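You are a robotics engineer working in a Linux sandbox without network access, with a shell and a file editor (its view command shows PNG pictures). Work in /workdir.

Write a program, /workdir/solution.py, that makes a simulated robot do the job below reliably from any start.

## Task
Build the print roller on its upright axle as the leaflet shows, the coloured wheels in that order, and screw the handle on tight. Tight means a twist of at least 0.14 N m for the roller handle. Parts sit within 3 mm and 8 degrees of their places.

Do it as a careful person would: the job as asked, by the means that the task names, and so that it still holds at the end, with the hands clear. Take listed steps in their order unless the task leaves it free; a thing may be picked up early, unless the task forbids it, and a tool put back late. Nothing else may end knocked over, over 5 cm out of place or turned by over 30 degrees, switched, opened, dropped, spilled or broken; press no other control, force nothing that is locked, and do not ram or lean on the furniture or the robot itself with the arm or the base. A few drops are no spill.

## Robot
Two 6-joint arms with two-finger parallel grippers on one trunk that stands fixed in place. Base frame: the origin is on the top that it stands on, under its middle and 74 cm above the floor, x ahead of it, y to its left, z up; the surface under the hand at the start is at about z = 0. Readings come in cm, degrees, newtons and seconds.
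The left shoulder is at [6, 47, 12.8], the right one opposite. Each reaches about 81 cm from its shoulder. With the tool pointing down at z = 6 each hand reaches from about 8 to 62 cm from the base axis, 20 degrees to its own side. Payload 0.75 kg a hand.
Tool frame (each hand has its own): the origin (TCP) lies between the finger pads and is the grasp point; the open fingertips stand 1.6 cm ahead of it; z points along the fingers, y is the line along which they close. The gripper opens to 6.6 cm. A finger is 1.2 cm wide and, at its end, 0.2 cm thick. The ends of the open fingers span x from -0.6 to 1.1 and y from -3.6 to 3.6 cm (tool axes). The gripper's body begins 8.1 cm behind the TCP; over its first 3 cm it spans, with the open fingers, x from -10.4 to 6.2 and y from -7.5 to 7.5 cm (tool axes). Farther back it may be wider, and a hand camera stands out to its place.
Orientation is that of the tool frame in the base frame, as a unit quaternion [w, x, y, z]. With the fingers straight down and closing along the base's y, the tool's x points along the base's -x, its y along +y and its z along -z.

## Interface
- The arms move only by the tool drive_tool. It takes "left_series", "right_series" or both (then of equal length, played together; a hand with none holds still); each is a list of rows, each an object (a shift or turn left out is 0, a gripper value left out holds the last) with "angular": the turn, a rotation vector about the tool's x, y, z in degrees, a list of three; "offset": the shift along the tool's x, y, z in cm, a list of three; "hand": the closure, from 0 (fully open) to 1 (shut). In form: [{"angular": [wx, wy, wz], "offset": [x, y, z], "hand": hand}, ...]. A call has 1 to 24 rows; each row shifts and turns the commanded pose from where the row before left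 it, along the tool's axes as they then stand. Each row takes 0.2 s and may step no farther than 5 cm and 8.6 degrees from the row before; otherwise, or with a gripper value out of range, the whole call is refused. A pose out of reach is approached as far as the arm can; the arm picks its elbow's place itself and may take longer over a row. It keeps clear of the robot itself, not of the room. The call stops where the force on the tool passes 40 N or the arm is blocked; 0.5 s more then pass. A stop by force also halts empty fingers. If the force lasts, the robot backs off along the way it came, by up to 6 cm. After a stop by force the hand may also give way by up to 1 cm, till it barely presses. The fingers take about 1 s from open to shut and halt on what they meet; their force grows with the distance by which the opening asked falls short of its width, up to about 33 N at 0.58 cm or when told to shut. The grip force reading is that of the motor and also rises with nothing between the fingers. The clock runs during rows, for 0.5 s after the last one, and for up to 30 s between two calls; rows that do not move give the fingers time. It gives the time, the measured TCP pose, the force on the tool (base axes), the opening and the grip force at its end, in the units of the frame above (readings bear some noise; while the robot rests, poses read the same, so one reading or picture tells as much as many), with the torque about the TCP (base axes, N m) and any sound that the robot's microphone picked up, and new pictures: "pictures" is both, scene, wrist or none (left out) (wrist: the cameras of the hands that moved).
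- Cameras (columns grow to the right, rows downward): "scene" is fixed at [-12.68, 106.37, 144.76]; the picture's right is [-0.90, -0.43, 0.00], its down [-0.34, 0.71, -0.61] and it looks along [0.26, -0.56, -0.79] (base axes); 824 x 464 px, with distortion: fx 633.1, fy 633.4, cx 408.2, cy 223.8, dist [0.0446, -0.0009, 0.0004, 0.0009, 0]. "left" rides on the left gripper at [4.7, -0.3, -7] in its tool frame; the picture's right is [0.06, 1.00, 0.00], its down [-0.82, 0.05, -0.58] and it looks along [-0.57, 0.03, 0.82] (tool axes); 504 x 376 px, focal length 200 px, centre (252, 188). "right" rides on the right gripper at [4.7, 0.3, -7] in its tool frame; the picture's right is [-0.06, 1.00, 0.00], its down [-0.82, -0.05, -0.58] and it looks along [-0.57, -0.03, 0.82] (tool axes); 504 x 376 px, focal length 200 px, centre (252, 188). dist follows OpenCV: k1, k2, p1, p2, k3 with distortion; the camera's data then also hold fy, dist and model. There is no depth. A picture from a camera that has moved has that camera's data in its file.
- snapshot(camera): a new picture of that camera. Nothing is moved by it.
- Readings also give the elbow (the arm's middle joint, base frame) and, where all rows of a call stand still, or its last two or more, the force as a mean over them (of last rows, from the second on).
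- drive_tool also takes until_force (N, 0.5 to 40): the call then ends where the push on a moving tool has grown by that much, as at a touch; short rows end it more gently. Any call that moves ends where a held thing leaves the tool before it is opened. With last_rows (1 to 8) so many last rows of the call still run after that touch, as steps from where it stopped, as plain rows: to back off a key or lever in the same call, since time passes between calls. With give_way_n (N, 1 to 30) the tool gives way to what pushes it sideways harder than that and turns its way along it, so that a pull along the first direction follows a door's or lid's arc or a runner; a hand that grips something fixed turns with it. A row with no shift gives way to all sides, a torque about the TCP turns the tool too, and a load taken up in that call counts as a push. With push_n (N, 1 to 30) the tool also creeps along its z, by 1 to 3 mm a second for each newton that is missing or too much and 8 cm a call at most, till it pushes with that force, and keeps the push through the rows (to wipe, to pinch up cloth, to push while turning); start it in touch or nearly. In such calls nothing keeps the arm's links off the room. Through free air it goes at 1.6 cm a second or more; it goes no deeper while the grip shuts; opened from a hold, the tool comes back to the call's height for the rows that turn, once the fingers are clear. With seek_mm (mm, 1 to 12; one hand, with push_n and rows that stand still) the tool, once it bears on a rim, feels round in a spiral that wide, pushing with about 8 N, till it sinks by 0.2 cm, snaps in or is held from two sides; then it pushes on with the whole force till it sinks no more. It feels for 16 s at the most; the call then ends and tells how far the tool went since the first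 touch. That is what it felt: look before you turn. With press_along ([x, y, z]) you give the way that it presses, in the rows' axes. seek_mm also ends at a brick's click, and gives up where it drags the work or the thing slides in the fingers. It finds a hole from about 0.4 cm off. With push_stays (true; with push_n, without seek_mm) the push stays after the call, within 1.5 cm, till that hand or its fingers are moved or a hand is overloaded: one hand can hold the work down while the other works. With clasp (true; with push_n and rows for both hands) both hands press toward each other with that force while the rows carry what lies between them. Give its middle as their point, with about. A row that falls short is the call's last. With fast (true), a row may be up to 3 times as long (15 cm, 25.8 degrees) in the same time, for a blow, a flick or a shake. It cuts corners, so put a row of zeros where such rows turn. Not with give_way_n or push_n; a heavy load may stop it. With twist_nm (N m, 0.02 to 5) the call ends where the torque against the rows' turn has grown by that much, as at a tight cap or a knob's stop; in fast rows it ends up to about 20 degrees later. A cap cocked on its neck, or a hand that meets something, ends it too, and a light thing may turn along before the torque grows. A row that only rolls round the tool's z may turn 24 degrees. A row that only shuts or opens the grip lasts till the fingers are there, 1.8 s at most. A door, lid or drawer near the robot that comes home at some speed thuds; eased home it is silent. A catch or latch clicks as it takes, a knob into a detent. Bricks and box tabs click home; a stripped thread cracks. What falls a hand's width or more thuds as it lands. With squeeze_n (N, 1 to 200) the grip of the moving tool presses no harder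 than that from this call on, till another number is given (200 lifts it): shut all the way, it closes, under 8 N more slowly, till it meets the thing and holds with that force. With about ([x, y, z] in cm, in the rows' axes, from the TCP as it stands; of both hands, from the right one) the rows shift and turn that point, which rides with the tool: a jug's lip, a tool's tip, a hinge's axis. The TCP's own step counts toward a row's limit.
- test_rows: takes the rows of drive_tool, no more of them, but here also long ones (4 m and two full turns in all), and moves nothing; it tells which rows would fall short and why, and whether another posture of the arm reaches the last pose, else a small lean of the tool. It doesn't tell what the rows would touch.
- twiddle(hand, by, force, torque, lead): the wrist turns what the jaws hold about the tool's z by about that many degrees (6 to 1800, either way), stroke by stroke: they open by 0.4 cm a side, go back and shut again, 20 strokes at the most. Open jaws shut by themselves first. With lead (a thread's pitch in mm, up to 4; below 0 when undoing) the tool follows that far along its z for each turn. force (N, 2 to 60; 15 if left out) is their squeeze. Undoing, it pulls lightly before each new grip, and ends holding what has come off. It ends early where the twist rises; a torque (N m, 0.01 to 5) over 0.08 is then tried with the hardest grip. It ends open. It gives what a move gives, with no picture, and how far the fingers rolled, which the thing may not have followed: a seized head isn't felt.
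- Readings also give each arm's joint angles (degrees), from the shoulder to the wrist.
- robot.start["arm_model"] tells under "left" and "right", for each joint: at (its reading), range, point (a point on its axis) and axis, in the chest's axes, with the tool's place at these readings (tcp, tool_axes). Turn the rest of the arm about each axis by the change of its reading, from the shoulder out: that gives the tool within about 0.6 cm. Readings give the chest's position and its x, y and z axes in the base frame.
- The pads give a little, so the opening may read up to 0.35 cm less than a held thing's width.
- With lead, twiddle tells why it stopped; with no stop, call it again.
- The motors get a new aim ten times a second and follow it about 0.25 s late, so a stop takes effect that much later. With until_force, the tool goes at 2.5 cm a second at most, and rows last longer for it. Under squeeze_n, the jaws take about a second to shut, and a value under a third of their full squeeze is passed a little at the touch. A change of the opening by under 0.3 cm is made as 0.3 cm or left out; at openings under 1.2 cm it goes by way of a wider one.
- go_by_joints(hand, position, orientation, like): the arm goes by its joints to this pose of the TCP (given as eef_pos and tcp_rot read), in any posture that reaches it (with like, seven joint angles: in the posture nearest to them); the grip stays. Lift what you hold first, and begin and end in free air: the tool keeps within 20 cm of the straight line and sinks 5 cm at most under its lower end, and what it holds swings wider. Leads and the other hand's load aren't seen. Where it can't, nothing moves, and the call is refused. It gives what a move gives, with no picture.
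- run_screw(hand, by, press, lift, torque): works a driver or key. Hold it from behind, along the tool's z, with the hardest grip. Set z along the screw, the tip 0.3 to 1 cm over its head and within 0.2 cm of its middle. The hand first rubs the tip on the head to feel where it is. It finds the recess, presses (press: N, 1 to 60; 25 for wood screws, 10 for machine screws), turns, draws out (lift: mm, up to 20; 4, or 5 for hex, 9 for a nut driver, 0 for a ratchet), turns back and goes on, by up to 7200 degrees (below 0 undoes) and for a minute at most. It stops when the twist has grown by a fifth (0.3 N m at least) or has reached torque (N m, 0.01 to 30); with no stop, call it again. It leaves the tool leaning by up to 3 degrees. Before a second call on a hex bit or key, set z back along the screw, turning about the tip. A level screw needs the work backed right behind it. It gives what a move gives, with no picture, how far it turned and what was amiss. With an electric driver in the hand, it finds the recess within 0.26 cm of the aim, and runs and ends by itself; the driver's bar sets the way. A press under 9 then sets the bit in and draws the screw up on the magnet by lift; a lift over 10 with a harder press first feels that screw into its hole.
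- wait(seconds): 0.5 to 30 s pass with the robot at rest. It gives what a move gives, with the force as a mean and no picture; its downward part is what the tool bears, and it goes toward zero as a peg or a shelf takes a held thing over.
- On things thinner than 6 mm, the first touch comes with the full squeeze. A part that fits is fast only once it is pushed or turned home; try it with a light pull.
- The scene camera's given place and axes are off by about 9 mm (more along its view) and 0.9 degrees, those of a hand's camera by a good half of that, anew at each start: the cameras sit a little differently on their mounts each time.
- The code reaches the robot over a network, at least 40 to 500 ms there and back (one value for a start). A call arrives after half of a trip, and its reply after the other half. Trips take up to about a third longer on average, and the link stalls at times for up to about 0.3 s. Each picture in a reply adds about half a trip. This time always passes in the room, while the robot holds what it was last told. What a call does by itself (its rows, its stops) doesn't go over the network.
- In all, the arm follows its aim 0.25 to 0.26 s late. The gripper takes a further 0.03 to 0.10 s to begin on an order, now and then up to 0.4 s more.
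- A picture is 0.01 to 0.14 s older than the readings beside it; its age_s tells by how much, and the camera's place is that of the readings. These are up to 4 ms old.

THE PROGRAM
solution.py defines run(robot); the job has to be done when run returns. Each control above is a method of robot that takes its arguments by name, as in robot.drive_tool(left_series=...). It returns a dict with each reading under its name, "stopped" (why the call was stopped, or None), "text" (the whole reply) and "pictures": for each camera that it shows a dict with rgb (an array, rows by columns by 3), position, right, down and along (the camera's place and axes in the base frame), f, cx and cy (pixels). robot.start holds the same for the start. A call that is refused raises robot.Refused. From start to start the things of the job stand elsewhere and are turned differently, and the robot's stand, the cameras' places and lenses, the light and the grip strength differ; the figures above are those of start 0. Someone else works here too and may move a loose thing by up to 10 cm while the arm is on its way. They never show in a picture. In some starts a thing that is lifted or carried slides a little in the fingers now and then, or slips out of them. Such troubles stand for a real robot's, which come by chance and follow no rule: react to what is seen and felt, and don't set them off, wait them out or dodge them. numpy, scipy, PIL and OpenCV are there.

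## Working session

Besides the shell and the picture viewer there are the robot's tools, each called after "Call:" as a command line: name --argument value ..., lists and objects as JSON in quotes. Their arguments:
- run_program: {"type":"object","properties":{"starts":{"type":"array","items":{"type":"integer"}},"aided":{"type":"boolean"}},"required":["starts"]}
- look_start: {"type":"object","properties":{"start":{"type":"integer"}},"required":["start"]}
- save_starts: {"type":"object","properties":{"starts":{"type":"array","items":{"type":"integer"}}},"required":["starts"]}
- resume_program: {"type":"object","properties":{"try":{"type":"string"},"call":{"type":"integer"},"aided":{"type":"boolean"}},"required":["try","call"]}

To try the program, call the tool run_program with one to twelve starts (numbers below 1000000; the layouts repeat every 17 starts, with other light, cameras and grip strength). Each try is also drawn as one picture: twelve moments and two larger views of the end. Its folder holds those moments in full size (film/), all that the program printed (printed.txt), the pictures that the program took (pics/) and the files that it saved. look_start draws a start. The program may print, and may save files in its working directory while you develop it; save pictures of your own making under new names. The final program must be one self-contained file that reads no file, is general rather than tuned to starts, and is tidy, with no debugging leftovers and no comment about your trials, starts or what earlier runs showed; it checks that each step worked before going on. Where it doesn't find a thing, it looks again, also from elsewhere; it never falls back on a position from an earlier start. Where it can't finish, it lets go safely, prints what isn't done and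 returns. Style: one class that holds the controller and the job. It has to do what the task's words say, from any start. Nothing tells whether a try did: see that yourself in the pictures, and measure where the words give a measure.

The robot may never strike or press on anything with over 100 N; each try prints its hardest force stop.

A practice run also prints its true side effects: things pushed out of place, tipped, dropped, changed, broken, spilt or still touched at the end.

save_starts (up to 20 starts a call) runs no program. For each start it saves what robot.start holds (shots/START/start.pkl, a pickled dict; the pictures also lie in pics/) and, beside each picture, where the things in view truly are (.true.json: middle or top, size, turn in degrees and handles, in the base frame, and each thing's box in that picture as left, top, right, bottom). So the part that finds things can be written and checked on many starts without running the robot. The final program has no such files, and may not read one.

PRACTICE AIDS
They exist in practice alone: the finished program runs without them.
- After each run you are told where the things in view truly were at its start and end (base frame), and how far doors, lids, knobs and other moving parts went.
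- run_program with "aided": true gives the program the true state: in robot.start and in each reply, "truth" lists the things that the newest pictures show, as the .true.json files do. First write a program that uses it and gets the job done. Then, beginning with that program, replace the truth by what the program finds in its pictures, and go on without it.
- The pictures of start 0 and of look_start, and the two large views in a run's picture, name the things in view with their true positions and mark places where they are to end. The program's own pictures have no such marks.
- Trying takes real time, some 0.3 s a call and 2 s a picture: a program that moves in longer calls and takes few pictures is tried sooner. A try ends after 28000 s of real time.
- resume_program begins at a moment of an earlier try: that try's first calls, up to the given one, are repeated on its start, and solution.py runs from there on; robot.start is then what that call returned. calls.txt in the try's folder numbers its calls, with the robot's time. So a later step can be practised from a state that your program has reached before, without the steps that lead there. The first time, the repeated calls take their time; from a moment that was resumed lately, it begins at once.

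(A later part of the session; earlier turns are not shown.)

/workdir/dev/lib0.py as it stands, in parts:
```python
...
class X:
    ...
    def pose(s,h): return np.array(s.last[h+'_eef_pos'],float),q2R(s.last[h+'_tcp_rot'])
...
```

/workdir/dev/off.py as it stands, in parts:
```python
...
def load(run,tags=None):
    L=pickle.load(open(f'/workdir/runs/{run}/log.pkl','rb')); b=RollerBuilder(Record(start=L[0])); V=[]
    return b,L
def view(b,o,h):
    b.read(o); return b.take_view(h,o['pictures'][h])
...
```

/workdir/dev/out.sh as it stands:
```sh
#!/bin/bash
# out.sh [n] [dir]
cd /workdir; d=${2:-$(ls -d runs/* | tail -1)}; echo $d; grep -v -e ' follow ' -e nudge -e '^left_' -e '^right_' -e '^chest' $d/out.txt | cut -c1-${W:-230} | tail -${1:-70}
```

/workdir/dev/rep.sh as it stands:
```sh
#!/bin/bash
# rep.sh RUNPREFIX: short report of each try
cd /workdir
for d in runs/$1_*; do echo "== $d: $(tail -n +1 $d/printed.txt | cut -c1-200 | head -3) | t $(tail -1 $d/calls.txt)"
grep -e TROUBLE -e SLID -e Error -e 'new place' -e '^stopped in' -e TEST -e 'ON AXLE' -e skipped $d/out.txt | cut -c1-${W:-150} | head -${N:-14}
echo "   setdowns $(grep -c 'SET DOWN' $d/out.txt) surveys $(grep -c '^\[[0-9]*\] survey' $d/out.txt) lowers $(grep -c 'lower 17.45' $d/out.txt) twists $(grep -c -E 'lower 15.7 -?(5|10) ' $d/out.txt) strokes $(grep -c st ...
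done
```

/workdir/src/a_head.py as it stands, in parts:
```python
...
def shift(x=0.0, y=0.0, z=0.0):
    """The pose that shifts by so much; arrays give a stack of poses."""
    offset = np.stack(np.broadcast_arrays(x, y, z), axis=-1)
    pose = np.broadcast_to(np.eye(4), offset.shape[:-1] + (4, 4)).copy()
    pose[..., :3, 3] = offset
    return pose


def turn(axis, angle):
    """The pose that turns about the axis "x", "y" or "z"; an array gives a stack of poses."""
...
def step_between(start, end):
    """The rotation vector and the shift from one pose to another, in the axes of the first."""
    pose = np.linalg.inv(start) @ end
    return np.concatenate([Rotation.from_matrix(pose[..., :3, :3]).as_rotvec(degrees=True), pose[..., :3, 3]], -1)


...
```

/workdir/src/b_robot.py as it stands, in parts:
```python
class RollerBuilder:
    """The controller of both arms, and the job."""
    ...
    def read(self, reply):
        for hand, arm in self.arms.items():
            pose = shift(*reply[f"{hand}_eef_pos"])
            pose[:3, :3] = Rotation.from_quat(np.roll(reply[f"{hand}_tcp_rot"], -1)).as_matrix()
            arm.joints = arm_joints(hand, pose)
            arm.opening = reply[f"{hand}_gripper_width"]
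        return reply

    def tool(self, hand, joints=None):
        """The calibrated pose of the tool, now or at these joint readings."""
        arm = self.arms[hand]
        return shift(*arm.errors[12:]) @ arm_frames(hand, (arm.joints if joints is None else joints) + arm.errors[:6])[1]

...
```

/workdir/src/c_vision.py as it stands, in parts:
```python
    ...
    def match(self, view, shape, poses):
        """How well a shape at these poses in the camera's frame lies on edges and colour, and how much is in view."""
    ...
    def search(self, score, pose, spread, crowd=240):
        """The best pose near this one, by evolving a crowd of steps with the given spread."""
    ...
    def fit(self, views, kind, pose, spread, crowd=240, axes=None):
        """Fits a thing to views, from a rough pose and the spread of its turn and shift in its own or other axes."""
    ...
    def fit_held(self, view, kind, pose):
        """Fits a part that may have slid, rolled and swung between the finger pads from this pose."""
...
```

Call:
run_program --starts '[6,7,8,9,10,11,12,13,14,15,16,17]'

```text
start 6: the program ran to its end; ended at 1633 s after 631 calls; force stops 0; side effects: none; picture: runs/018_start6/film.png
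truly, at the start (base frame, cm): dot print wheel middle [15.7, -12.6, 0.8], turned -6.0 degrees; spacer middle [40.5, 5.1, 0.5], turned -47.0 degrees; leaf print wheel middle [31.9, 15.4, 0.8], turned -137.0 degrees; spacer middle [43.5, 26.8, 0.5], turned 112.0 degrees; bar print wheel middle [19.2, 14.2, 0.8], turned 45.0 degrees; spacer middle [34.5, 45.0, 0.5], turned -131.0 degrees; diamond print wheel middle [42.2, 15.4, 0.8], turned 55.0 degrees; end disc middle [22.2, -20.6, 0.5], turned 65.0 degrees; roller handle middle [38.9, -7.3, 1.3], turned 125.0 degrees; roller axle middle [31.0, -2.0, 9.6], turned -90.0 degrees; leaflet middle [58.9, 10.5, 13.3], turned -92.0 degrees
truly, at the end (base frame, cm): dot print wheel middle [31.0, -2.0, 7.9], turned -95.0 degrees; leaf print wheel middle [31.0, -2.0, 10.4], turned 177.0 degrees; bar print wheel middle [31.0, -2.0, 12.9], turned 82.0 degrees; diamond print wheel middle [31.0, -2.0, 15.3], turned -4.0 degrees; end disc middle [31.0, -2.0, 16.6], turned 86.0 degrees; roller handle middle [31.0, -2.0, 19.9], turned 117.0 degrees
The roller is built and its handle is tight.

start 7: the program ran to its end; ended at 534 s after 219 calls; force stops 0; side effects: none; picture: runs/018_start7/film.png
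truly, at the start (base frame, cm): dot print wheel middle [22.6, 12.7, 0.8], turned -112.0 degrees; spacer middle [22.9, 21.9, 0.5], turned -36.0 degrees; leaf print wheel middle [46.8, 55.7, 0.8], turned 83.0 degrees; spacer middle [31.0, 25.5, 0.5], turned -134.0 degrees; bar print wheel middle [29.0, 2.7, 0.8], turned -66.0 degrees; spacer middle [23.7, 51.7, 0.5], turned 30.0 degrees; diamond print wheel middle [38.5, 10.2, 0.8], turned 29.0 degrees; end disc middle [47.7, -8.6, 0.5], turned -90.0 degrees; roller handle middle [34.9, -19.6, 1.3], turned 80.0 degrees; roller axle middle [31.0, 13.0, 9.6], turned -90.0 degrees; leaflet middle [61.6, 31.3, 13.3], turned -89.0 degrees
truly, at the end (base frame, cm): dot print wheel middle [31.0, 13.0, 7.9], turned 2.0 degrees; leaf print wheel middle [31.0, 13.0, 10.4], turned 3.0 degrees; bar print wheel middle [31.0, 13.0, 12.9], turned 4.0 degrees; spacer middle [31.0, 12.9, 14.1], turned -89.0 degrees; diamond print wheel middle [38.5, 10.2, 0.8], turned 29.0 degrees; end disc middle [47.7, -8.6, 0.5], turned -90.0 degrees; roller handle middle [34.9, -19.6, 1.3], turned 80.0 degrees; roller axle middle [31.0, 13.0, 9.6], turned -89.0 degrees; leaflet middle [61.6, 31.3, 13.3], turned -89.0 degrees
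Not finished, as there is no way to take the purple wheel. Parts not on the axle: purple wheel, end disc, handle. The handle is not screwed home.

start 8: the program ran to its end; ended at 780 s after 347 calls; force stops 0; side effects: none; picture: runs/018_start8/film.png
truly, at the start (base frame, cm): dot print wheel middle [43.5, -11.8, 0.8], turned 6.0 degrees; spacer middle [20.3, 22.3, 0.5], turned -97.0 degrees; leaf print wheel middle [15.7, 9.3, 0.8], turned -12.0 degrees; spacer middle [29.8, 35.7, 0.5], turned -49.0 degrees; bar print wheel middle [33.0, -6.8, 0.8], turned -94.0 degrees; spacer middle [28.5, 21.3, 0.5], turned 68.0 degrees; diamond print wheel middle [37.8, 4.6, 0.8], turned 91.0 degrees; end disc middle [8.1, -10.6, 0.5], turned -141.0 degrees; roller handle middle [22.0, -10.0, 1.3], turned 62.0 degrees; roller axle middle [26.0, 3.0, 9.6], turned -90.0 degrees; leaflet middle [55.7, 28.6, 13.3], turned -82.0 degrees
truly, at the end (base frame, cm): dot print wheel middle [26.0, 3.0, 7.9], turned 86.0 degrees; leaf print wheel middle [26.0, 3.0, 10.4], turned -5.0 degrees; bar print wheel middle [26.0, 3.0, 12.9], turned 177.0 degrees; diamond print wheel middle [26.0, 3.0, 15.3], turned -2.0 degrees; end disc middle [26.0, 3.0, 16.6], turned 175.0 degrees; roller handle middle [26.0, 3.0, 19.9], turned -34.0 degrees; leaflet middle [55.7, 28.6, 13.3], turned -82.0 degrees
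The roller is built and its handle is tight.

start 9: the program ran to its end; ended at 868 s after 337 calls; force stops 0; side effects: none; picture: runs/018_start9/film.png
truly, at the start (base frame, cm): dot print wheel middle [41.3, -26.2, 0.8], turned -62.0 degrees; spacer middle [32.5, 37.9, 0.5], turned -61.0 degrees; leaf print wheel middle [28.2, 27.0, 0.8], turned -41.0 degrees; spacer middle [21.4, 43.8, 0.5], turned -16.0 degrees; bar print wheel middle [33.5, -4.7, 0.8], turned -56.0 degrees; spacer middle [24.0, 50.7, 0.5], turned 79.0 degrees; diamond print wheel middle [37.1, 26.3, 0.8], turned -118.0 degrees; end disc middle [20.1, -7.9, 0.5], turned 157.0 degrees; roller handle middle [43.2, 6.4, 1.3], turned -119.0 degrees; roller axle middle [26.0, 8.0, 9.6], turned -90.0 degrees; leaflet middle [59.3, 19.8, 13.3], turned -94.0 degrees
truly, at the end (base frame, cm): dot print wheel middle [26.0, 8.0, 7.9], turned -4.0 degrees; leaf print wheel middle [26.0, 8.0, 10.4], turned 177.0 degrees; bar print wheel middle [26.0, 8.0, 12.9], turned -94.0 degrees; diamond print wheel middle [26.0, 8.0, 15.3], turned 83.0 degrees; end disc middle [26.0, 8.0, 16.6], turned 88.0 degrees; roller handle middle [26.0, 8.0, 19.9], turned -34.0 degrees; leaflet middle [59.3, 19.8, 13.3], turned -94.0 degrees
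The roller is built and its handle is tight.

start 10: the program ran to its end; ended at 2738 s after 1133 calls; force stops 0; side effects: none; picture: runs/018_start10/film.png
truly, at the start (base frame, cm): dot print wheel middle [32.4, 7.4, 0.8], turned 150.0 degrees; spacer middle [20.3, 17.1, 0.5], turned -48.0 degrees; leaf print wheel middle [30.3, 30.0, 0.8], turned 73.0 degrees; spacer middle [45.7, 11.9, 0.5], turned -2.0 degrees; bar print wheel middle [26.6, -13.4, 0.8], turned 110.0 degrees; spacer middle [39.1, 19.8, 0.5], turned 169.0 degrees; diamond print wheel middle [40.6, -4.3, 0.8], turned 84.0 degrees; end disc middle [14.6, -10.9, 0.5], turned -98.0 degrees; roller handle middle [36.4, -12.6, 1.3], turned -32.0 degrees; roller axle middle [31.0, -2.0, 9.6], turned -90.0 degrees; leaflet middle [63.1, 22.0, 13.3], turned -100.0 degrees
truly, at the end (base frame, cm): dot print wheel middle [31.0, -2.0, 7.9], turned -180.0 degrees; spacer middle [31.0, -2.0, 14.1], turned 93.0 degrees; leaf print wheel middle [31.0, -2.0, 10.4], turned 0.0 degrees; spacer middle [31.0, -1.9, 11.6], turned -89.0 degrees; bar print wheel middle [31.0, -1.9, 12.9], turned 0.0 degrees; diamond print wheel middle [31.0, -2.0, 15.3], turned -179.0 degrees; end disc middle [31.0, -2.0, 16.6], turned -179.0 degrees; roller handle middle [21.8, -24.3, 2.8], turned 90.0 degrees
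Not finished, as the handle has moved in the fingers. Parts not on the axle: handle. The handle is not screwed home.

start 11: the program ran to its end; ended at 434 s after 210 calls; force stops 0; side effects: none; picture: runs/018_start11/film.png
truly, at the start (base frame, cm): dot print wheel middle [21.3, 2.3, 0.8], turned -100.0 degrees; spacer middle [5.0, 13.9, 0.5], turned -169.0 degrees; leaf print wheel middle [36.0, -2.9, 0.8], turned 140.0 degrees; spacer middle [25.5, 20.8, 0.5], turned -172.0 degrees; bar print wheel middle [36.1, -17.7, 0.8], turned 19.0 degrees; spacer middle [27.9, 7.7, 0.5], turned -177.0 degrees; diamond print wheel middle [10.7, -5.3, 0.8], turned -147.0 degrees; end disc middle [9.8, -33.9, 0.5], turned 141.0 degrees; roller handle middle [11.8, -15.2, 1.3], turned 133.0 degrees; roller axle middle [26.0, -7.0, 9.6], turned -90.0 degrees
truly, at the end (base frame, cm): dot print wheel middle [25.9, -6.9, 7.9], turned -90.0 degrees; spacer middle [3.4, 8.4, 0.5], turned -171.0 degrees; leaf print wheel middle [26.0, -6.9, 10.4], turned -180.0 degrees; spacer middle [26.0, -6.9, 11.6], turned -90.0 degrees; bar print wheel middle [26.0, -7.0, 12.9], turned 88.0 degrees; diamond print wheel middle [10.7, -5.3, 0.8], turned -147.0 degrees; end disc middle [9.8, -33.9, 0.5], turned 141.0 degrees; roller handle middle [11.8, -15.2, 1.3], turned 133.0 degrees; roller axle middle [26.0, -7.0, 9.6], turned -90.0 degrees
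Not finished, as there is no way to take the spacer. Parts not on the axle: purple wheel, spacer, end disc, handle. The handle is not screwed home.

start 12: the program ran to its end; ended at 1386 s after 626 calls; force stops 0; side effects: none; picture: runs/018_start12/film.png
truly, at the start (base frame, cm): dot print wheel middle [24.2, -1.7, 0.8], turned -24.0 degrees; spacer middle [38.4, -10.2, 0.5], turned -1.0 degrees; leaf print wheel middle [14.4, 20.8, 0.8], turned -88.0 degrees; spacer middle [41.4, 7.2, 0.5], turned -49.0 degrees; bar print wheel middle [39.0, -19.0, 0.8], turned 115.0 degrees; spacer middle [33.6, 27.7, 0.5], turned -103.0 degrees; diamond print wheel middle [17.8, -16.6, 0.8], turned 16.0 degrees; end disc middle [41.8, -3.6, 0.5], turned -45.0 degrees; roller handle middle [19.2, -23.5, 1.3], turned 6.0 degrees; roller axle middle [31.0, -12.0, 9.6], turned -90.0 degrees
truly, at the end (base frame, cm): dot print wheel middle [31.0, -12.0, 7.9], turned -94.0 degrees; leaf print wheel middle [31.0, -12.0, 10.4], turned -6.0 degrees; bar print wheel middle [31.0, -12.0, 12.9], turned 176.0 degrees; diamond print wheel middle [31.0, -12.0, 15.3], turned -2.0 degrees; end disc middle [31.0, -12.0, 16.6], turned 179.0 degrees; roller handle middle [31.0, -12.0, 19.9], turned 88.0 degrees; roller axle middle [31.0, -12.0, 9.6], turned -94.0 degrees
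The roller is built and its handle is tight.

start 13: the program ran to its end; ended at 859 s after 351 calls; force stops 0; side effects: none; picture: runs/018_start13/film.png
truly, at the start (base frame, cm): dot print wheel middle [13.3, -25.0, 0.8], turned -62.0 degrees; spacer middle [26.3, 1.2, 0.5], turned 102.0 degrees; leaf print wheel middle [38.6, 7.3, 0.8], turned -97.0 degrees; spacer middle [37.6, 16.4, 0.5], turned -19.0 degrees; bar print wheel middle [13.9, 5.6, 0.8], turned -32.0 degrees; spacer middle [41.7, 42.3, 0.5], turned 44.0 degrees; diamond print wheel middle [32.3, 24.8, 0.8], turned 26.0 degrees; end disc middle [32.7, -18.4, 0.5], turned -74.0 degrees; roller handle middle [49.0, 3.0, 1.3], turned -53.0 degrees; roller axle middle [31.0, 8.0, 9.6], turned -90.0 degrees; leaflet middle [57.2, 31.6, 13.3], turned -93.0 degrees
truly, at the end (base frame, cm): dot print wheel middle [31.0, 8.0, 7.9], turned 177.0 degrees; leaf print wheel middle [31.0, 8.0, 10.4], turned -4.0 degrees; bar print wheel middle [31.0, 8.0, 12.9], turned 86.0 degrees; diamond print wheel middle [31.0, 8.0, 15.3], turned -4.0 degrees; end disc middle [31.0, 8.0, 16.6], turned 175.0 degrees; roller handle middle [31.0, 8.0, 19.9], turned -34.0 degrees; leaflet middle [57.2, 31.6, 13.3], turned -93.0 degrees; roller axle middle [31.0, 8.0, 9.6], turned -94.0 degrees
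The roller is built and its handle is tight.

start 14: the program ran to its end; ended at 2620 s after 1011 calls; force stops 0; side effects: none; picture: runs/018_start14/film.png
truly, at the start (base frame, cm): dot print wheel middle [51.5, -21.9, 0.8], turned 159.0 degrees; spacer middle [34.2, 13.4, 0.5], turned 29.0 degrees; leaf print wheel middle [16.8, -3.4, 0.8], turned 124.0 degrees; spacer middle [20.5, 27.1, 0.5], turned -133.0 degrees; bar print wheel middle [5.5, -23.4, 0.8], turned -142.0 degrees; spacer middle [25.6, 13.0, 0.5], turned -151.0 degrees; diamond print wheel middle [45.0, -2.1, 0.8], turned 56.0 degrees; end disc middle [21.6, -27.3, 0.5], turned 156.0 degrees; roller handle middle [34.4, -20.4, 1.3], turned -121.0 degrees; roller axle middle [31.0, -2.0, 9.6], turned -90.0 degrees; leaflet middle [65.2, 10.5, 13.3], turned -82.0 degrees
truly, at the end (base frame, cm): dot print wheel middle [31.0, -2.0, 7.9], turned -179.0 degrees; leaf print wheel middle [31.0, -2.0, 10.4], turned 91.0 degrees; spacer middle [31.0, -2.0, 14.1], turned -179.0 degrees; bar print wheel middle [31.0, -2.0, 12.9], turned -177.0 degrees; diamond print wheel middle [31.0, -2.0, 15.3], turned 93.0 degrees; end disc middle [31.0, -2.0, 16.6], turned -180.0 degrees; roller handle middle [39.8, -15.5, 2.8], turned -31.0 degrees
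Not finished, as the handle has moved in the fingers. Parts not on the axle: handle. The handle is not screwed home.

start 15: the program ran to its end; ended at 2174 s after 876 calls; force stops 0; side effects: none; picture: runs/018_start15/film.png
truly, at the start (base frame, cm): dot print wheel middle [18.0, -5.8, 0.8], turned 45.0 degrees; spacer middle [40.8, 27.8, 0.5], turned 9.0 degrees; leaf print wheel middle [26.1, 15.5, 0.8], turned -104.0 degrees; spacer middle [26.2, 43.2, 0.5], turned 103.0 degrees; bar print wheel middle [30.0, -26.8, 0.8], turned 25.0 degrees; spacer middle [41.8, 2.0, 0.5], turned -69.0 degrees; diamond print wheel middle [32.4, 33.2, 0.8], turned -49.0 degrees; end disc middle [19.2, 7.2, 0.5], turned 110.0 degrees; roller handle middle [40.2, -4.9, 1.3], turned -19.0 degrees; roller axle middle [31.0, 3.0, 9.6], turned -90.0 degrees; leaflet middle [61.2, 27.4, 13.3], turned -92.0 degrees
truly, at the end (base frame, cm): dot print wheel middle [31.0, 2.9, 7.9], turned 0.0 degrees; leaf print wheel middle [30.9, 2.9, 10.4], turned 0.0 degrees; bar print wheel middle [31.0, 3.0, 12.9], turned -179.0 degrees; diamond print wheel middle [31.0, 3.0, 15.3], turned -90.0 degrees; end disc middle [31.0, 3.0, 16.6], turned -177.0 degrees; roller handle middle [21.9, -19.6, 2.8], turned -28.0 degrees; leaflet middle [61.2, 27.4, 13.3], turned -92.0 degrees
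Not finished, as the handle has moved in the fingers. Parts not on the axle: handle. The handle is not screwed home.

start 16: the program ran to its end; ended at 842 s after 339 calls; force stops 0; side effects: none; picture: runs/018_start16/film.png
truly, at the start (base frame, cm): dot print wheel middle [40.3, -29.8, 0.8], turned -20.0 degrees; leaf print wheel middle [38.1, 27.5, 0.8], turned 125.0 degrees; spacer middle [24.1, 11.8, 0.5], turned -25.0 degrees; bar print wheel middle [20.5, -6.0, 0.8], turned 88.0 degrees; spacer middle [27.8, 39.4, 0.5], turned 122.0 degrees; diamond print wheel middle [34.3, -5.9, 0.8], turned -59.0 degrees; end disc middle [30.2, 18.7, 0.5], turned -65.0 degrees; roller handle middle [55.3, -23.8, 1.3], turned -148.0 degrees; roller axle middle [31.0, 8.0, 9.6], turned -90.0 degrees; leaflet middle [60.9, 31.5, 13.3], turned -91.0 degrees
truly, at the end (base frame, cm): dot print wheel middle [31.0, 8.0, 7.9], turned 177.0 degrees; leaf print wheel middle [31.0, 8.0, 10.4], turned 85.0 degrees; bar print wheel middle [31.0, 8.0, 12.9], turned 176.0 degrees; diamond print wheel middle [31.0, 8.0, 15.3], turned -94.0 degrees; end disc middle [31.0, 8.0, 16.6], turned 176.0 degrees; roller handle middle [31.0, 8.0, 19.9], turned -31.0 degrees; leaflet middle [60.9, 31.5, 13.3], turned -91.0 degrees; roller axle middle [31.0, 8.0, 9.6], turned -93.0 degrees
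The roller is built and its handle is tight.

start 17: the program ran to its end; ended at 804 s after 357 calls; force stops 0; side effects: none; picture: runs/018_start17/film.png
truly, at the start (base frame, cm): dot print wheel middle [44.9, 6.3, 0.8], turned 152.0 degrees; spacer middle [41.6, 25.5, 0.5], turned -69.0 degrees; leaf print wheel middle [29.6, 38.0, 0.8], turned -53.0 degrees; spacer middle [26.3, 17.6, 0.5], turned 174.0 degrees; bar print wheel middle [23.6, -2.3, 0.8], turned -66.0 degrees; spacer middle [26.6, 25.5, 0.5], turned -61.0 degrees; diamond print wheel middle [43.8, 16.3, 0.8], turned -66.0 degrees; end disc middle [17.7, -16.6, 0.5], turned 27.0 degrees; roller handle middle [36.9, -9.1, 1.3], turned -56.0 degrees; roller axle middle [31.0, 3.0, 9.6], turned -90.0 degrees; leaflet middle [66.2, 20.8, 13.3], turned -97.0 degrees
truly, at the end (base frame, cm): dot print wheel middle [31.0, 3.0, 7.9], turned 85.0 degrees; spacer middle [31.0, 3.0, 14.1], turned -95.0 degrees; leaf print wheel middle [31.0, 3.0, 10.4], turned -5.0 degrees; bar print wheel middle [31.0, 3.0, 12.9], turned -95.0 degrees; diamond print wheel middle [31.0, 3.0, 15.3], turned -95.0 degrees; end disc middle [31.0, 3.0, 16.6], turned -95.0 degrees; roller handle middle [31.0, 3.0, 19.9], turned -37.0 degrees
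The roller is built and its handle is tight.
```

```bash
cd /workdir; sed -i "s/-e 'stopped in' /-e '^stopped in' /" dev/rep.sh; N=10 W=120 dev/rep.sh 018
```

```text
== runs/018_start10: Not finished, as the handle has moved in the fingers. Parts not on the axle: handle. The handle is not screwed home. | t 1133 2737.7 s drive_tool
[268]   wide 0.59 0.95 0.78 [  0.02 -10.86  -0.43  -0.62   0.01  -0.82] SLID
[306] TROUBLE the handle cannot be brought to the axle
[364]   wide 0.57 0.95 0.76 [-1.06 -9.49  1.01 -0.56  0.   -0.67] SLID
[385]   wide 0.57 0.95 0.77 [-0.17 -9.51 -0.76 -0.49  0.05 -0.62] SLID
[385] TROUBLE the handle has moved in the fingers
[422]   wide 0.58 0.95 0.74 [ 0.01 -8.59 -0.57 -0.5   0.01 -0.67] SLID
[465] TROUBLE the handle cannot be brought to the axle
[475]   wide 0.58 0.95 0.77 [  0.39 -10.15  -1.29  -0.62   0.01  -0.76] SLID
[551] TROUBLE the handle cannot be brought to the axle
[627] TROUBLE the handle cannot be brought to the axle
   setdowns 58 surveys 1 lowers 9 twists 1 strokes 0 [1133] cpu 305.69
== runs/018_start11: Not finished, as there is no way to take the spacer. Parts not on the axle: purple wheel, spacer, end disc, handle. The handle is not screwed home. | t 210 434.4 s drive_tool
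[136] TROUBLE the spacer is not seen on the stack
[142] ON AXLE spacer 0.65 0.75 1.0 [ 0.    0.    1.12 -0.09 -0.    0.01]
[166] TROUBLE the spacer is not where it was
[170] new place spacer [3.14 8.34 0.45] 0.82 0.94
[170] TROUBLE there is no way to take the spacer
[173] new place spacer [3.13 8.19 0.45] 0.84 0.94
[173] TROUBLE there is no way to take the spacer
[176] new place spacer [3.09 8.13 0.45] 0.83 0.94
[176] TROUBLE there is no way to take the spacer
[179] new place spacer [3.06 8.12 0.45] 0.83 0.94
   setdowns 0 surveys 1 lowers 6 twists 3 strokes 0 [210] cpu 30.54
== runs/018_start12: The roller is built and its handle is tight. | t 626 1385.9 s drive_tool
[85]   wide 0.64 0.94 0.88 [ 4.29 -3.08 -7.76  0.3   0.54 -0.4 ] SLID
[85] TROUBLE the spacer has moved in the fingers
[99] TROUBLE the spacer does not slide on the shaft
[103]   wide 0.61 0.53 0.87 [ 63.31 -15.41   0.59   0.05  -0.11   0.64] SLID
[106]   wide 0.61 0.59 0.87 [ 61.49 -16.3    1.13  -0.02  -0.17   0.72] SLID
[106] TROUBLE the spacer cannot be made out in the fingers
[110]   wide 0.64 0.94 0.88 [ 3.88 41.9  11.63 -0.41  0.01 -0.24] SLID
[110] TROUBLE the spacer has moved in the fingers
[133]   wide 0.69 0.94 0.93 [ 0.41  0.22  3.96 -0.6  -0.01 -0.22] SLID
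[152] TROUBLE the green wheel is not seen on the stack
   setdowns 10 surveys 1 lowers 25 twists 4 strokes 5 [626] cpu 154.65
== runs/018_start13: The roller is built and its handle is tight. | t 351 859.1 s drive_tool
[76] TROUBLE the yellow wheel is not seen on the stack
[79] ON AXLE yellow wheel 0.6 0.76 1.0 [ 0.    0.    6.35 -0.06  0.02 -0.13]
[92] TROUBLE the spacer has moved in the fingers
[115]   wide 0.62 0.94 0.88 [ 0.07 -0.68 -3.31 -0.04 -0.08 -0.64] SLID
[115] TROUBLE the green wheel has moved in the fingers
[262]   wide 0.65 0.95 0.78 [-4.07  2.28 44.26 -0.07 -0.48 -0.54] SLID
[262] TROUBLE the handle has moved in the fingers
   setdowns 3 surveys 1 lowers 9 twists 2 strokes 5 [351] cpu 54.98
== runs/018_start14: Not finished, as the handle has moved in the fingers. Parts not on the axle: handle. The handle is not screwed home. | t 1011 2619.6 s drive_tool
[313]   wide 0.57 0.95 0.73 [-1.04 -7.04  1.61 -0.45  0.03 -0.61] SLID
[313] TROUBLE the handle has moved in the fingers
[334]   wide 0.57 0.95 0.74 [-0.54 -6.94  1.   -0.42  0.02 -0.54] SLID
[334] TROUBLE the handle has moved in the fingers
[402] TROUBLE the handle cannot be brought to the axle
[475] TROUBLE the handle cannot be brought to the axle
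[545]   wide 0.56 0.95 0.8 [  0.61 -10.1    2.92  -0.52  -0.    -0.7 ] SLID
[545] TROUBLE the handle has moved in the fingers
[613] TROUBLE the handle cannot be brought to the axle
[653]   wide 0.56 0.95 0.73 [-1.19 -6.89  0.43 -0.4   0.04 -0.55] SLID
   setdowns 54 surveys 1 lowers 8 twists 1 strokes 0 [1011] cpu 370.88
== runs/018_start15: Not finished, as the handle has moved in the fingers. Parts not on the axle: handle. The handle is not screwed home. | t 876 2173.8 s drive_tool
[312] TROUBLE the handle cannot be brought to the axle
[360]   wide 0.58 0.95 0.76 [-1.34 -8.64  0.61 -0.5   0.05 -0.66] SLID
[360] TROUBLE the handle has moved in the fingers
[432] TROUBLE the handle cannot be brought to the axle
[519] TROUBLE the handle cannot be brought to the axle
[568]   wide 0.54 0.95 0.73 [-0.89 -8.24  1.09 -0.45  0.03 -0.59] SLID
[568] TROUBLE the handle has moved in the fingers
[589]   wide 0.55 0.95 0.74 [-0.83 -9.7   1.11 -0.54  0.02 -0.74] SLID
[589] TROUBLE the handle has moved in the fingers
[643]   wide 0.53 0.95 0.87 [ -0.41 -32.87  -2.52  -0.64   0.09  -0.86] SLID
   setdowns 46 surveys 1 lowers 8 twists 2 strokes 0 [876] cpu 261.29
== runs/018_start16: The roller is built and its handle is tight. | t 339 841.7 s drive_tool
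[229] TROUBLE the handle has moved in the fingers
[250]   wide 0.56 0.95 0.79 [  0.38 -10.91  -0.98  -0.71  -0.05  -1.05] SLID
   setdowns 3 surveys 1 lowers 9 twists 0 strokes 5 [339] cpu 59.54
== runs/018_start17: The roller is built and its handle is tight. | t 357 803.6 s drive_tool
   setdowns 1 surveys 1 lowers 13 twists 0 strokes 5 [357] cpu 35.79
== runs/018_start6: The roller is built and its handle is tight. | t 631 1632.6 s drive_tool
[122] TROUBLE the spacer is not where it was
[126] new place spacer [38.16 32.64  0.45] 0.84 0.94
[235]   wide 0.69 0.95 0.94 [ 0.21  0.53  8.72  0.01 -0.12  0.  ] SLID
[235] TROUBLE the handle has moved in the fingers
[252]   wide 0.68 0.95 0.81 [-7.81  0.62 -4.37 -0.03 -0.73 -0.11] SLID
[310] TROUBLE the handle cannot be brought to the axle
[323]   wide 0.55 0.95 0.8 [ -1.23 -12.06   0.91  -0.67   0.01  -1.88] SLID
[357]   wide 0.55 0.95 0.77 [  0.29 -10.95  -0.82  -0.69   0.01  -0.99] SLID
[357] TROUBLE the handle has moved in the fingers
[373]   wide 0.58 0.95 0.78 [-1.87 43.06 -1.77 -2.66 -0.02 -0.77] SLID
   setdowns 24 surveys 1 lowers 10 twists 0 strokes 5 [631] cpu 232.78
== runs/018_start7: Not finished, as there is no way to take the purple wheel. Parts not on the axle: purple wheel, end disc, handle. The handle is not screwed home. | t 219 534.0 s drive_tool
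[54] new place yellow wheel [21.05  8.4   0.8 ] 0.74 0.94
[54] TROUBLE the yellow wheel is not where it was
[58] TROUBLE the yellow wheel is not where it was
[65] new place yellow wheel [19.21  3.79  0.8 ] 0.83 0.94
[176] TROUBLE there is no way to take the purple wheel
[179] new place purple wheel [38.88 10.17  0.8 ] 0.78 0.94
[179] TROUBLE there is no way to take the purple wheel
[182] new place purple wheel [38.95 10.26  0.8 ] 0.78 0.94
[182] TROUBLE there is no way to take the purple wheel
[185] new place purple wheel [38.94 10.25  0.8 ] 0.76 0.94
   setdowns 0 surveys 1 lowers 6 twists 0 strokes 0 [219] cpu 33.27
== runs/018_start8: The roller is built and its handle is tight. | t 347 779.6 s drive_tool
[148]   wide 0.63 0.94 0.91 [-1.11  1.32  1.45 -0.05 -0.04 -0.82] SLID
[148] TROUBLE the red wheel has moved in the fingers
   setdowns 2 surveys 1 lowers 9 twists 0 strokes 5 [347] cpu 46.28
== runs/018_start9: The roller is built and its handle is tight. | t 337 867.8 s drive_tool
[181]   wide 0.69 0.94 0.89 [ 0.1  -1.47 -6.76  0.11  0.02 -0.63] SLID
[181] TROUBLE the purple wheel has moved in the fingers
   setdowns 1 surveys 1 lowers 9 twists 0 strokes 5 [337] cpu 35.16
```

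```bash
cd /workdir; W=170 dev/out.sh 2000 runs/018_start10 | awk '/^\[21[0-9]\]/,/^\[30[0-9]\]/' | grep -e TAKE -e 'SET DOWN' -e mounting -e gripped -e bore -e wide -e TROU | head -24; ls runs/018_start10/v* | sed -n 50,75p | xargs -n1 basename | tr '\n' ' '
```

```text
[228] bore -1.0 16.6 83.28 0.2
[229] TAKE handle [ 35.84 -12.58   1.3 ] right cost 2.04 joints [  32.04   41.86   79.2    39.73   83.62 -129.62] pitch -47.0
[234] gripped 2.86 [ 0.   -0.02 -0.17]
[235] mounting inf 41.41 [-0.34  0.01  0.97]
[236] SET DOWN handle [ 21.53 -24.21   2.75] joints [ 57.9   24.35 104.64  -3.01  90.32  -1.73] pitch 41.41
[245] bore 1.0 131.45 131.88 1.0
[246] TAKE handle [ 21.35 -24.58   2.75] right cost 1.6 joints [ 56.6   -4.21 132.99  -1.4   49.15 -93.45] pitch 0.0
[252] gripped 2.48 [-0.05 -0.13  0.18]
[253] mounting inf 0.34 [-0.    0.01  1.76]
[254] SET DOWN handle [ 27.6  -25.78   2.75] joints [ 45.18   0.6  126.66  -0.96  50.66  75.01] pitch 0.34
[262] bore 1.0 120.58 120.55 1.0
[263] TAKE handle [ 27.51 -25.76   2.75] right cost 1.6 joints [ 45.58   0.81 126.88  -1.4   50.24  75.6 ] pitch 0.0
[267] gripped 2.48 [-0.08  0.01 -0.1 ]
[268]   wide 0.59 0.95 0.78 [  0.02 -10.86  -0.43  -0.62   0.01  -0.82] SLID
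[268] mounting inf -10.73 [-0.7  -0.    2.27]
[269] SET DOWN handle [ 21.53 -24.21   2.75] joints [ 55.92 -12.45 141.31  -0.08  38.39  -5.87] pitch -10.73
[277] bore 1.0 126.66 126.66 1.0
[278] TAKE handle [ 21.34 -24.48   2.75] right cost 1.6 joints [ 56.73  -4.09 132.85  -1.4   49.17  -4.  ] pitch 0.0
[283] gripped 2.48 [-0.09 -0.04  0.06]
[284] mounting inf 0.55 [-0.1   0.    1.65]
[285] SET DOWN handle [ 27.6  -25.78   2.75] joints [ 45.21   0.81 126.65  -0.68  50.47 104.09] pitch 0.55
[293] bore 1.0 128.66 128.3 1.0
[294] TAKE handle [ 27.49 -25.83   2.75] right cost 1.6 joints [ 45.51   0.72 127.    -1.4   50.21 105.07] pitch 0.0
[298] gripped 2.5 [-0.   -0.02 -0.04]
v050_centre.jpg v051_pre.jpg v052_pre.jpg v053_pre.jpg v054_load.jpg v055_load.jpg v056_load.jpg v057_pre.jpg v058_pre.jpg v059_pre.jpg v060_load.jpg v061_load.jpg v062_load.jpg v063_pre.jpg v064_pre.jpg v065_pre.jpg v066_load.jpg v067_load.jpg v068_load.jpg v069_pre.jpg v070_pre.jpg v071_pre.jpg v072_load.jpg v073_load.jpg v074_load.jpg v075_pre.jpg 
```

```bash
cd /workdir/runs/018_start10; python3 - <<'EOF'
import cv2,numpy as np
fs=['v059_pre.jpg','v060_load.jpg','v066_load.jpg','v067_load.jpg','../018_start13/'+sorted(__import__('glob').glob('../018_start13/v*_load.jpg'))[-1].split('/')[-1],'v054_load.jpg']
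ims=[cv2.imread(f)[::-1,::-1][150:650,270:740] for f in fs]
cv2.imwrite('/tmp/a.png',np.vstack([np.hstack(ims[:3]),np.hstack(ims[3:])]))
EOF
grep -e '^\[253\] load' -e '^\[268\] load' -e '^\[25[5-9]\] load' -e '^\[27[0-2]\] load' out.txt
```

```text
[253] load 0.58 0.95 0.67 change [-0.03  0.39  0.12  0.01 -0.01 -0.03]
[256] load 0.58 0.95 0.67 change [-0.1  -0.08 -0.66  0.02  0.01  0.01]
[257] load 0.57 0.95 0.67 change [ 0.11 -0.06  0.05  0.   -0.    0.  ]
[268] load 0.54 0.95 0.65 change [ 0.6  -0.2   1.03 -0.02 -0.04 -0.04]
[270] load 0.64 0.95 0.78 change [ 0.    0.33 -0.09 -0.01  0.    0.  ]
[271] load 0.6 0.95 0.78 change [ 0.12 -0.08  0.06  0.02  0.    0.01]
```

View /tmp/a.png

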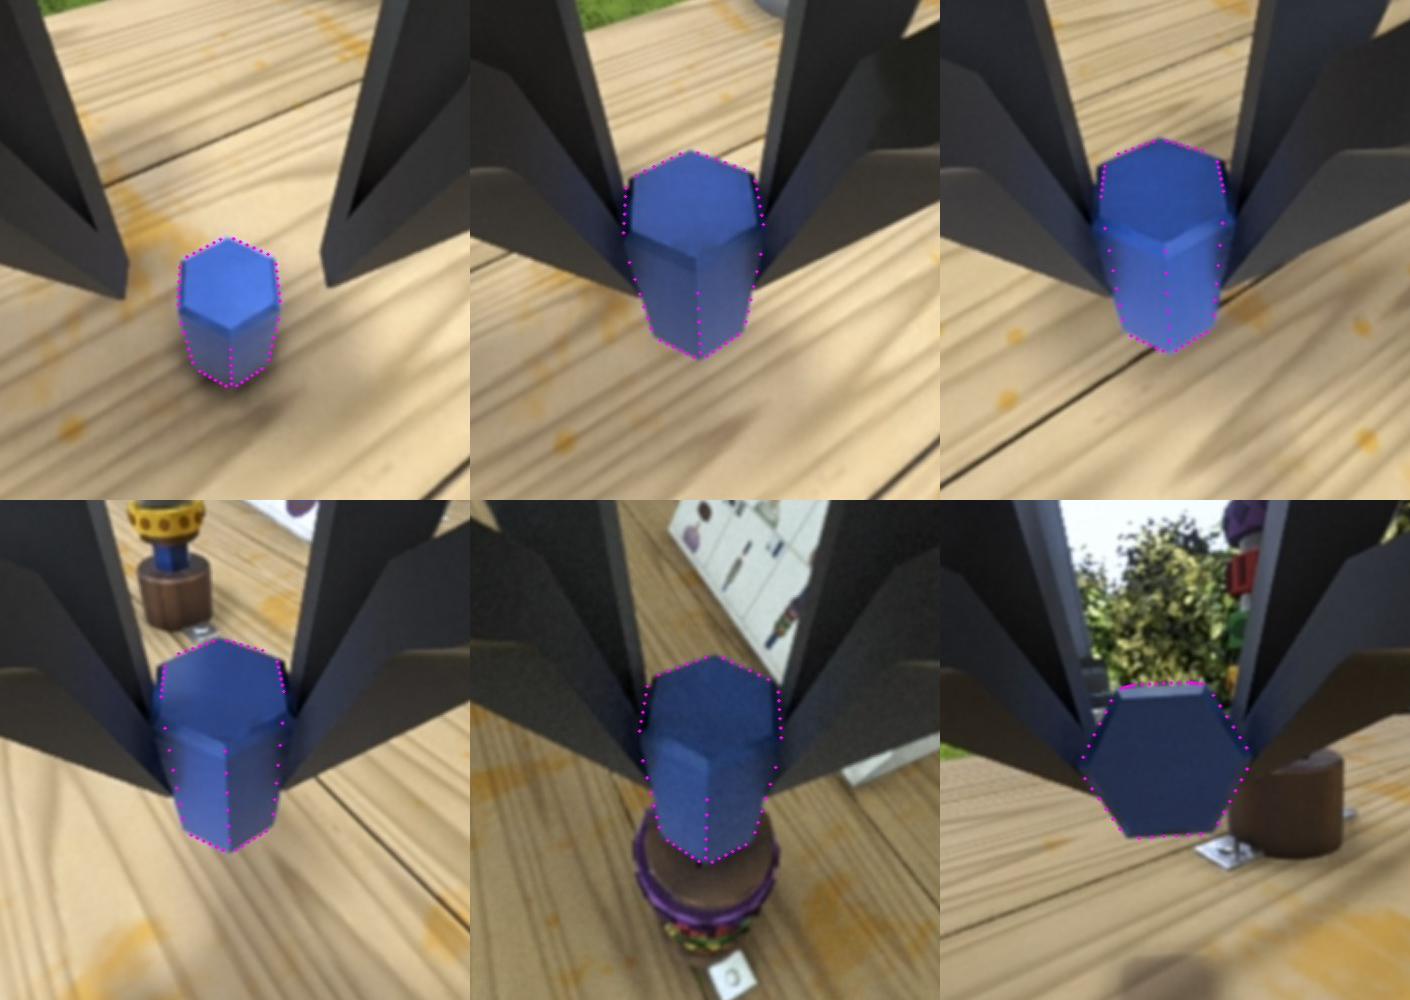

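```bash
cd /workdir/runs; python3 - <<'EOF'
import glob,re
for f in sorted(glob.glob('01[68]_*/out.txt')):
    L=open(f).read().split('\n'); kind=''; k=0
    for i,l in enumerate(L):
        m=re.search(r'TAKE (\w+)',l)
        if m: kind=m.group(1)
        if 'SLID' in l:
            a=[float(x) for x in L[i-1].split()[2:5]]; b=[float(x) for x in l.split()[2:5]]
            st=re.search(r'\[([^\]]*)\] SLID',l).group(1).split()
            if kind=='handle' and abs(float(st[1])+9)<4:
                k+=1
                if k>2: continue
            print(f[:11],l.split()[0],kind[:6],a,b,'norm %.2f'%((b[0]-.3)/b[2]-(a[0]-.3)/a[2]),' '.join('%.1f'%float(s) for s in st))
EOF
```

```text
016_start1/ [78] yellow [0.56, 0.94, 0.87] [0.64, 0.94, 0.88] norm 0.09 -0.7 2.8 0.8 -0.1 -0.0 -0.6
016_start1/ [154] red [0.64, 0.94, 0.89] [0.67, 0.94, 0.9] norm 0.03 -0.9 1.4 -6.8 -0.1 -0.2 -0.5
016_start1/ [211] end [0.52, 0.93, 0.87] [0.59, 0.94, 0.88] norm 0.08 -1.6 1.1 0.1 -0.2 -0.5 -0.5
018_start10 [268] handle [0.54, 0.95, 0.65] [0.59, 0.95, 0.78] norm 0.00 0.0 -10.9 -0.4 -0.6 0.0 -0.8
018_start10 [364] handle [0.53, 0.95, 0.63] [0.57, 0.95, 0.76] norm -0.01 -1.1 -9.5 1.0 -0.6 0.0 -0.7
018_start10 [1087] handle [0.55, 0.95, 0.64] [0.59, 0.95, 0.79] norm -0.02 0.4 -13.4 1.2 -0.7 -0.0 -0.9
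018_start12 [85] spacer [0.61, 0.94, 0.84] [0.64, 0.94, 0.88] norm 0.02 4.3 -3.1 -7.8 0.3 0.5 -0.4
018_start12 [103] spacer [0.36, 0.63, 0.86] [0.61, 0.53, 0.87] norm 0.29 63.3 -15.4 0.6 0.1 -0.1 0.6
018_start12 [106] spacer [0.36, 0.65, 0.88] [0.61, 0.59, 0.87] norm 0.29 61.5 -16.3 1.1 -0.0 -0.2 0.7
018_start12 [110] spacer [0.48, 0.94, 0.85] [0.64, 0.94, 0.88] norm 0.17 3.9 41.9 11.6 -0.4 0.0 -0.2
018_start12 [133] green [0.65, 0.94, 0.89] [0.69, 0.94, 0.93] norm 0.03 0.4 0.2 4.0 -0.6 -0.0 -0.2
018_start12 [326] handle [0.54, 0.95, 0.63] [0.57, 0.95, 0.72] norm -0.01 -7.0 4.6 0.7 0.3 0.4 -0.7
018_start12 [347] handle [0.52, 0.95, 0.65] [0.56, 0.95, 0.75] norm 0.01 -8.1 5.0 0.7 0.3 0.5 -0.8
018_start12 [366] handle [0.55, 0.95, 0.63] [0.58, 0.95, 0.76] norm -0.03 -0.6 -9.9 0.8 -0.7 0.1 -1.0
018_start12 [381] handle [0.54, 0.95, 0.63] [0.58, 0.95, 0.75] norm -0.01 -0.8 -8.3 0.7 -0.6 0.0 -0.8
018_start13 [115] green [0.54, 0.94, 0.87] [0.62, 0.94, 0.88] norm 0.09 0.1 -0.7 -3.3 -0.0 -0.1 -0.6
018_start13 [262] handle [0.55, 0.95, 0.77] [0.65, 0.95, 0.78] norm 0.12 -4.1 2.3 44.3 -0.1 -0.5 -0.5
018_start14 [313] handle [0.54, 0.95, 0.63] [0.57, 0.95, 0.73] norm -0.01 -1.0 -7.0 1.6 -0.5 0.0 -0.6
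018_start14 [334] handle [0.53, 0.95, 0.64] [0.57, 0.95, 0.74] norm 0.01 -0.5 -6.9 1.0 -0.4 0.0 -0.5
018_start14 [875] handle [0.53, 0.95, 0.65] [0.56, 0.95, 0.76] norm -0.01 -7.2 -3.5 2.1 -0.2 0.4 -0.6
018_start15 [360] handle [0.53, 0.95, 0.63] [0.58, 0.95, 0.76] norm 0.00 -1.3 -8.6 0.6 -0.5 0.1 -0.7
018_start15 [568] handle [0.51, 0.95, 0.63] [0.54, 0.95, 0.73] norm -0.00 -0.9 -8.2 1.1 -0.5 0.0 -0.6
018_start15 [643] handle [0.5, 0.95, 0.63] [0.53, 0.95, 0.87] norm -0.05 -0.4 -32.9 -2.5 -0.6 0.1 -0.9
018_start15 [649] handle [0.49, 0.95, 0.87] [0.6, 0.95, 0.77] norm 0.17 -0.5 22.7 2.2 0.1 -0.0 0.0
018_start15 [759] handle [0.51, 0.95, 0.67] [0.55, 0.95, 0.91] norm -0.04 -1.4 -35.5 -2.1 -1.1 0.1 -1.3
018_start15 [772] handle [0.35, 0.79, 0.92] [0.6, 0.78, 0.68] norm 0.39 0.3 38.2 -1.7 1.1 -0.0 -0.4
018_start15 [861] handle [0.5, 0.95, 0.65] [0.57, 0.95, 0.92] norm -0.01 0.8 -74.6 -1.2 -1.2 0.1 -1.5
018_start15 [866] handle [0.44, 0.95, 0.92] [0.59, 0.95, 0.78] norm 0.22 -1.9 62.8 0.3 0.7 0.0 -0.4
018_start16 [250] handle [0.53, 0.95, 0.65] [0.56, 0.95, 0.79] norm -0.02 0.4 -10.9 -1.0 -0.7 -0.1 -1.1
018_start6/ [235] handle [0.66, 0.95, 0.9] [0.69, 0.95, 0.94] norm 0.01 0.2 0.5 8.7 0.0 -0.1 0.0
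018_start6/ [252] handle [0.5, 0.89, 0.81] [0.68, 0.95, 0.81] norm 0.22 -7.8 0.6 -4.4 -0.0 -0.7 -0.1
018_start6/ [323] handle [0.47, 0.95, 0.67] [0.55, 0.95, 0.8] norm 0.06 -1.2 -12.1 0.9 -0.7 0.0 -1.9
018_start6/ [357] handle [0.51, 0.95, 0.63] [0.55, 0.95, 0.77] norm -0.01 0.3 -10.9 -0.8 -0.7 0.0 -1.0
018_start6/ [373] handle [0.53, 0.95, 0.64] [0.58, 0.95, 0.78] norm -0.00 -1.9 43.1 -1.8 -2.7 -0.0 -0.8
018_start6/ [375] handle [0.53, 0.95, 0.73] [0.6, 0.95, 0.88] norm 0.03 0.6 -26.0 1.3 3.6 0.1 -0.8
018_start6/ [378] handle [0.53, 0.95, 0.88] [0.58, 0.95, 0.78] norm 0.10 0.8 -28.3 -0.2 -1.0 -0.0 2.5
018_start8/ [148] red [0.58, 0.94, 0.9] [0.63, 0.94, 0.91] norm 0.05 -1.1 1.3 1.4 -0.1 -0.0 -0.8
018_start9/ [181] purple [0.64, 0.94, 0.91] [0.69, 0.94, 0.89] norm 0.06 0.1 -1.5 -6.8 0.1 0.0 -0.6
```

```bash
cd /workdir; cat > /tmp/mk.py <<'EOF'
import sys,re; sys.path.insert(0,'/workdir/dev')
from off import *
data=[]
for d in sorted(glob.glob('runs/01[68]_*')):
    run=d.split('/')[1]; T=open(d+'/out.txt').read().split('\n'); kind=''; want={}
    slid={l.split()[0] for l in T if 'SLID' in l}; fresh=False; cnt={}
    for l in T:
        m=re.search(r'TAKE (\w+)',l)
        if m: kind=m.group(1); fresh=True
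        m=re.match(r'(\[(\d+)\]) mounting \S+ (\S+) \[(.*)\]',l)
        if m and fresh and kind=='handle':
            fresh=False; st=float(m.group(3)); p=[float(x) for x in m.group(4).split()]
            if m.group(1) in slid:
                if abs(st)<14 : st,p=0,[0,0,1.65]
                else: continue
            key=(round(st/20), m.group(1) in slid); cnt[key]=cnt.get(key,0)+1
            if cnt[key]<=1+key[1]: want[int(m.group(2))]=(st,p)
    if not want: continue
    s=pickle.load(open(d+'/state_end.pkl','rb'))
    with open(d+'/log.pkl','rb') as f:
        start=pickle.load(f)
        while True:
            try: o=pickle.load(f)
            except EOFError: break
            if o['n'] in want: data.append((run,o,s['arms'],*want[o['n']]))
pickle.dump((start,data),open('/tmp/held.pkl','wb')); print(len(data),[round(d[3]) for d in data])
EOF
python3 /tmp/mk.py
cat > /tmp/ev.py <<'EOF'
import sys; sys.path.insert(0,'/workdir/dev')
import off
from off import *
start,data=pickle.load(open('/tmp/held.pkl','rb')); b=RollerBuilder(Record(start=start))
V=sys.argv[1]
if 'c' in V:
    se=off.solid_edges; off.solid_edges=lambda r,e,c,creases=True: se(r,e,c,True)
res=[]
for run,o,arms,st,p in data[::int(sys.argv[2])]:
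    b.arms=arms; h=list(o['pictures'])[0]; v=view(b,o,h); tool=b.tool(h)
    if 'n' in V: v.free[3:-3,3:-3]=255
    g=shift(*p)@turn('y',-st)@turn('x',180)@turn('z',30*(v.opening>2.65))
    near=b.fit([v],'handle',tool@g,(1,1,2.5,.1,.1,.1),600); w=b.fit_held(v,'handle',tool@g)
    d=step_between(near.pose,w.pose); d0=step_between(tool@g,near.pose)
    off_=np.degrees(np.arccos(min(1,abs(near.pose[:3,2]@w.pose[:3,2])))),np.linalg.norm(d[3:])
    res.append((st,near.edges,near.colour,w.score-near.score,*off_,np.linalg.norm(d0[:2]),np.linalg.norm(d0[3:])))
R=np.array(res); bad=(R[:,4]>4)|(R[:,5]>.22)
for name,m in (('top',abs(R[:,0])<10),('side',abs(R[:,0])>=10)):
    print(V,name,m.sum(),'edges',np.percentile(R[m,1],[0,50]),'col',R[m,2].min().round(2),'near dev',np.percentile(R[m,6],[50,100]),np.percentile(R[m,7],[50,100]),'false',(bad&m).sum(),np.sort(R[bad&m,3])[::-1][:8])
EOF
export OMP_NUM_THREADS=1; (python3 /tmp/ev.py 0 1; python3 /tmp/ev.py n 1) > /tmp/e1 & (python3 /tmp/ev.py c 1; python3 /tmp/ev.py cn 1) > /tmp/e2; wait; cat /tmp/e1 /tmp/e2
```

```text
40 [75, -54, 1, -54, 0, -120, -54, 0, -58, 0, 41, 0, 0, 0, -54, 0, 0, 0, -106, 43, 1, -58, 0, -90, 39, 0, -54, 0, 1, -54, 0, 105, 1, 0, 0, -105, -54, 1, 43, 0]
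0 top 21 edges [0.45 0.54] col 0.95 near dev [0.37 1.2 ] [0.04 0.22] false 19 [0.04 0.04 0.03 0.03 0.03 0.03 0.03 0.02]
0 side 19 edges [0.62 0.7 ] col 0.84 near dev [0.54 0.85] [0.01 0.05] false 3 [0.04 0.02 0.01]
n top 21 edges [0.53 0.63] col 0.58 near dev [0.68 2.16] [0.06 0.36] false 7 [0.09 0.04 0.02 0.02 0.02 0.01 0.  ]
n side 19 edges [0.67 0.72] col 0.31 near dev [0.58 1.18] [0.03 0.11] false 4 [0.25 0.22 0.17 0.05]
c top 21 edges [0.4  0.51] col 0.95 near dev [0.51 1.32] [0.08 0.22] false 8 [0.08 0.04 0.01 0.01 0.01 0.01 0.01 0.  ]
c side 19 edges [0.53 0.64] col 0.75 near dev [0.38 0.67] [0.03 0.1 ] false 3 [0.04 0.02 0.01]
cn top 21 edges [0.45 0.59] col 0.58 near dev [0.52 1.7 ] [0.06 0.24] false 4 [ 0.12 -0.01 -0.05 -0.08]
cn side 19 edges [0.56 0.66] col 0.31 near dev [0.56 1.33] [0.03 0.12] false 5 [0.15 0.13 0.06 0.04 0.03]
```

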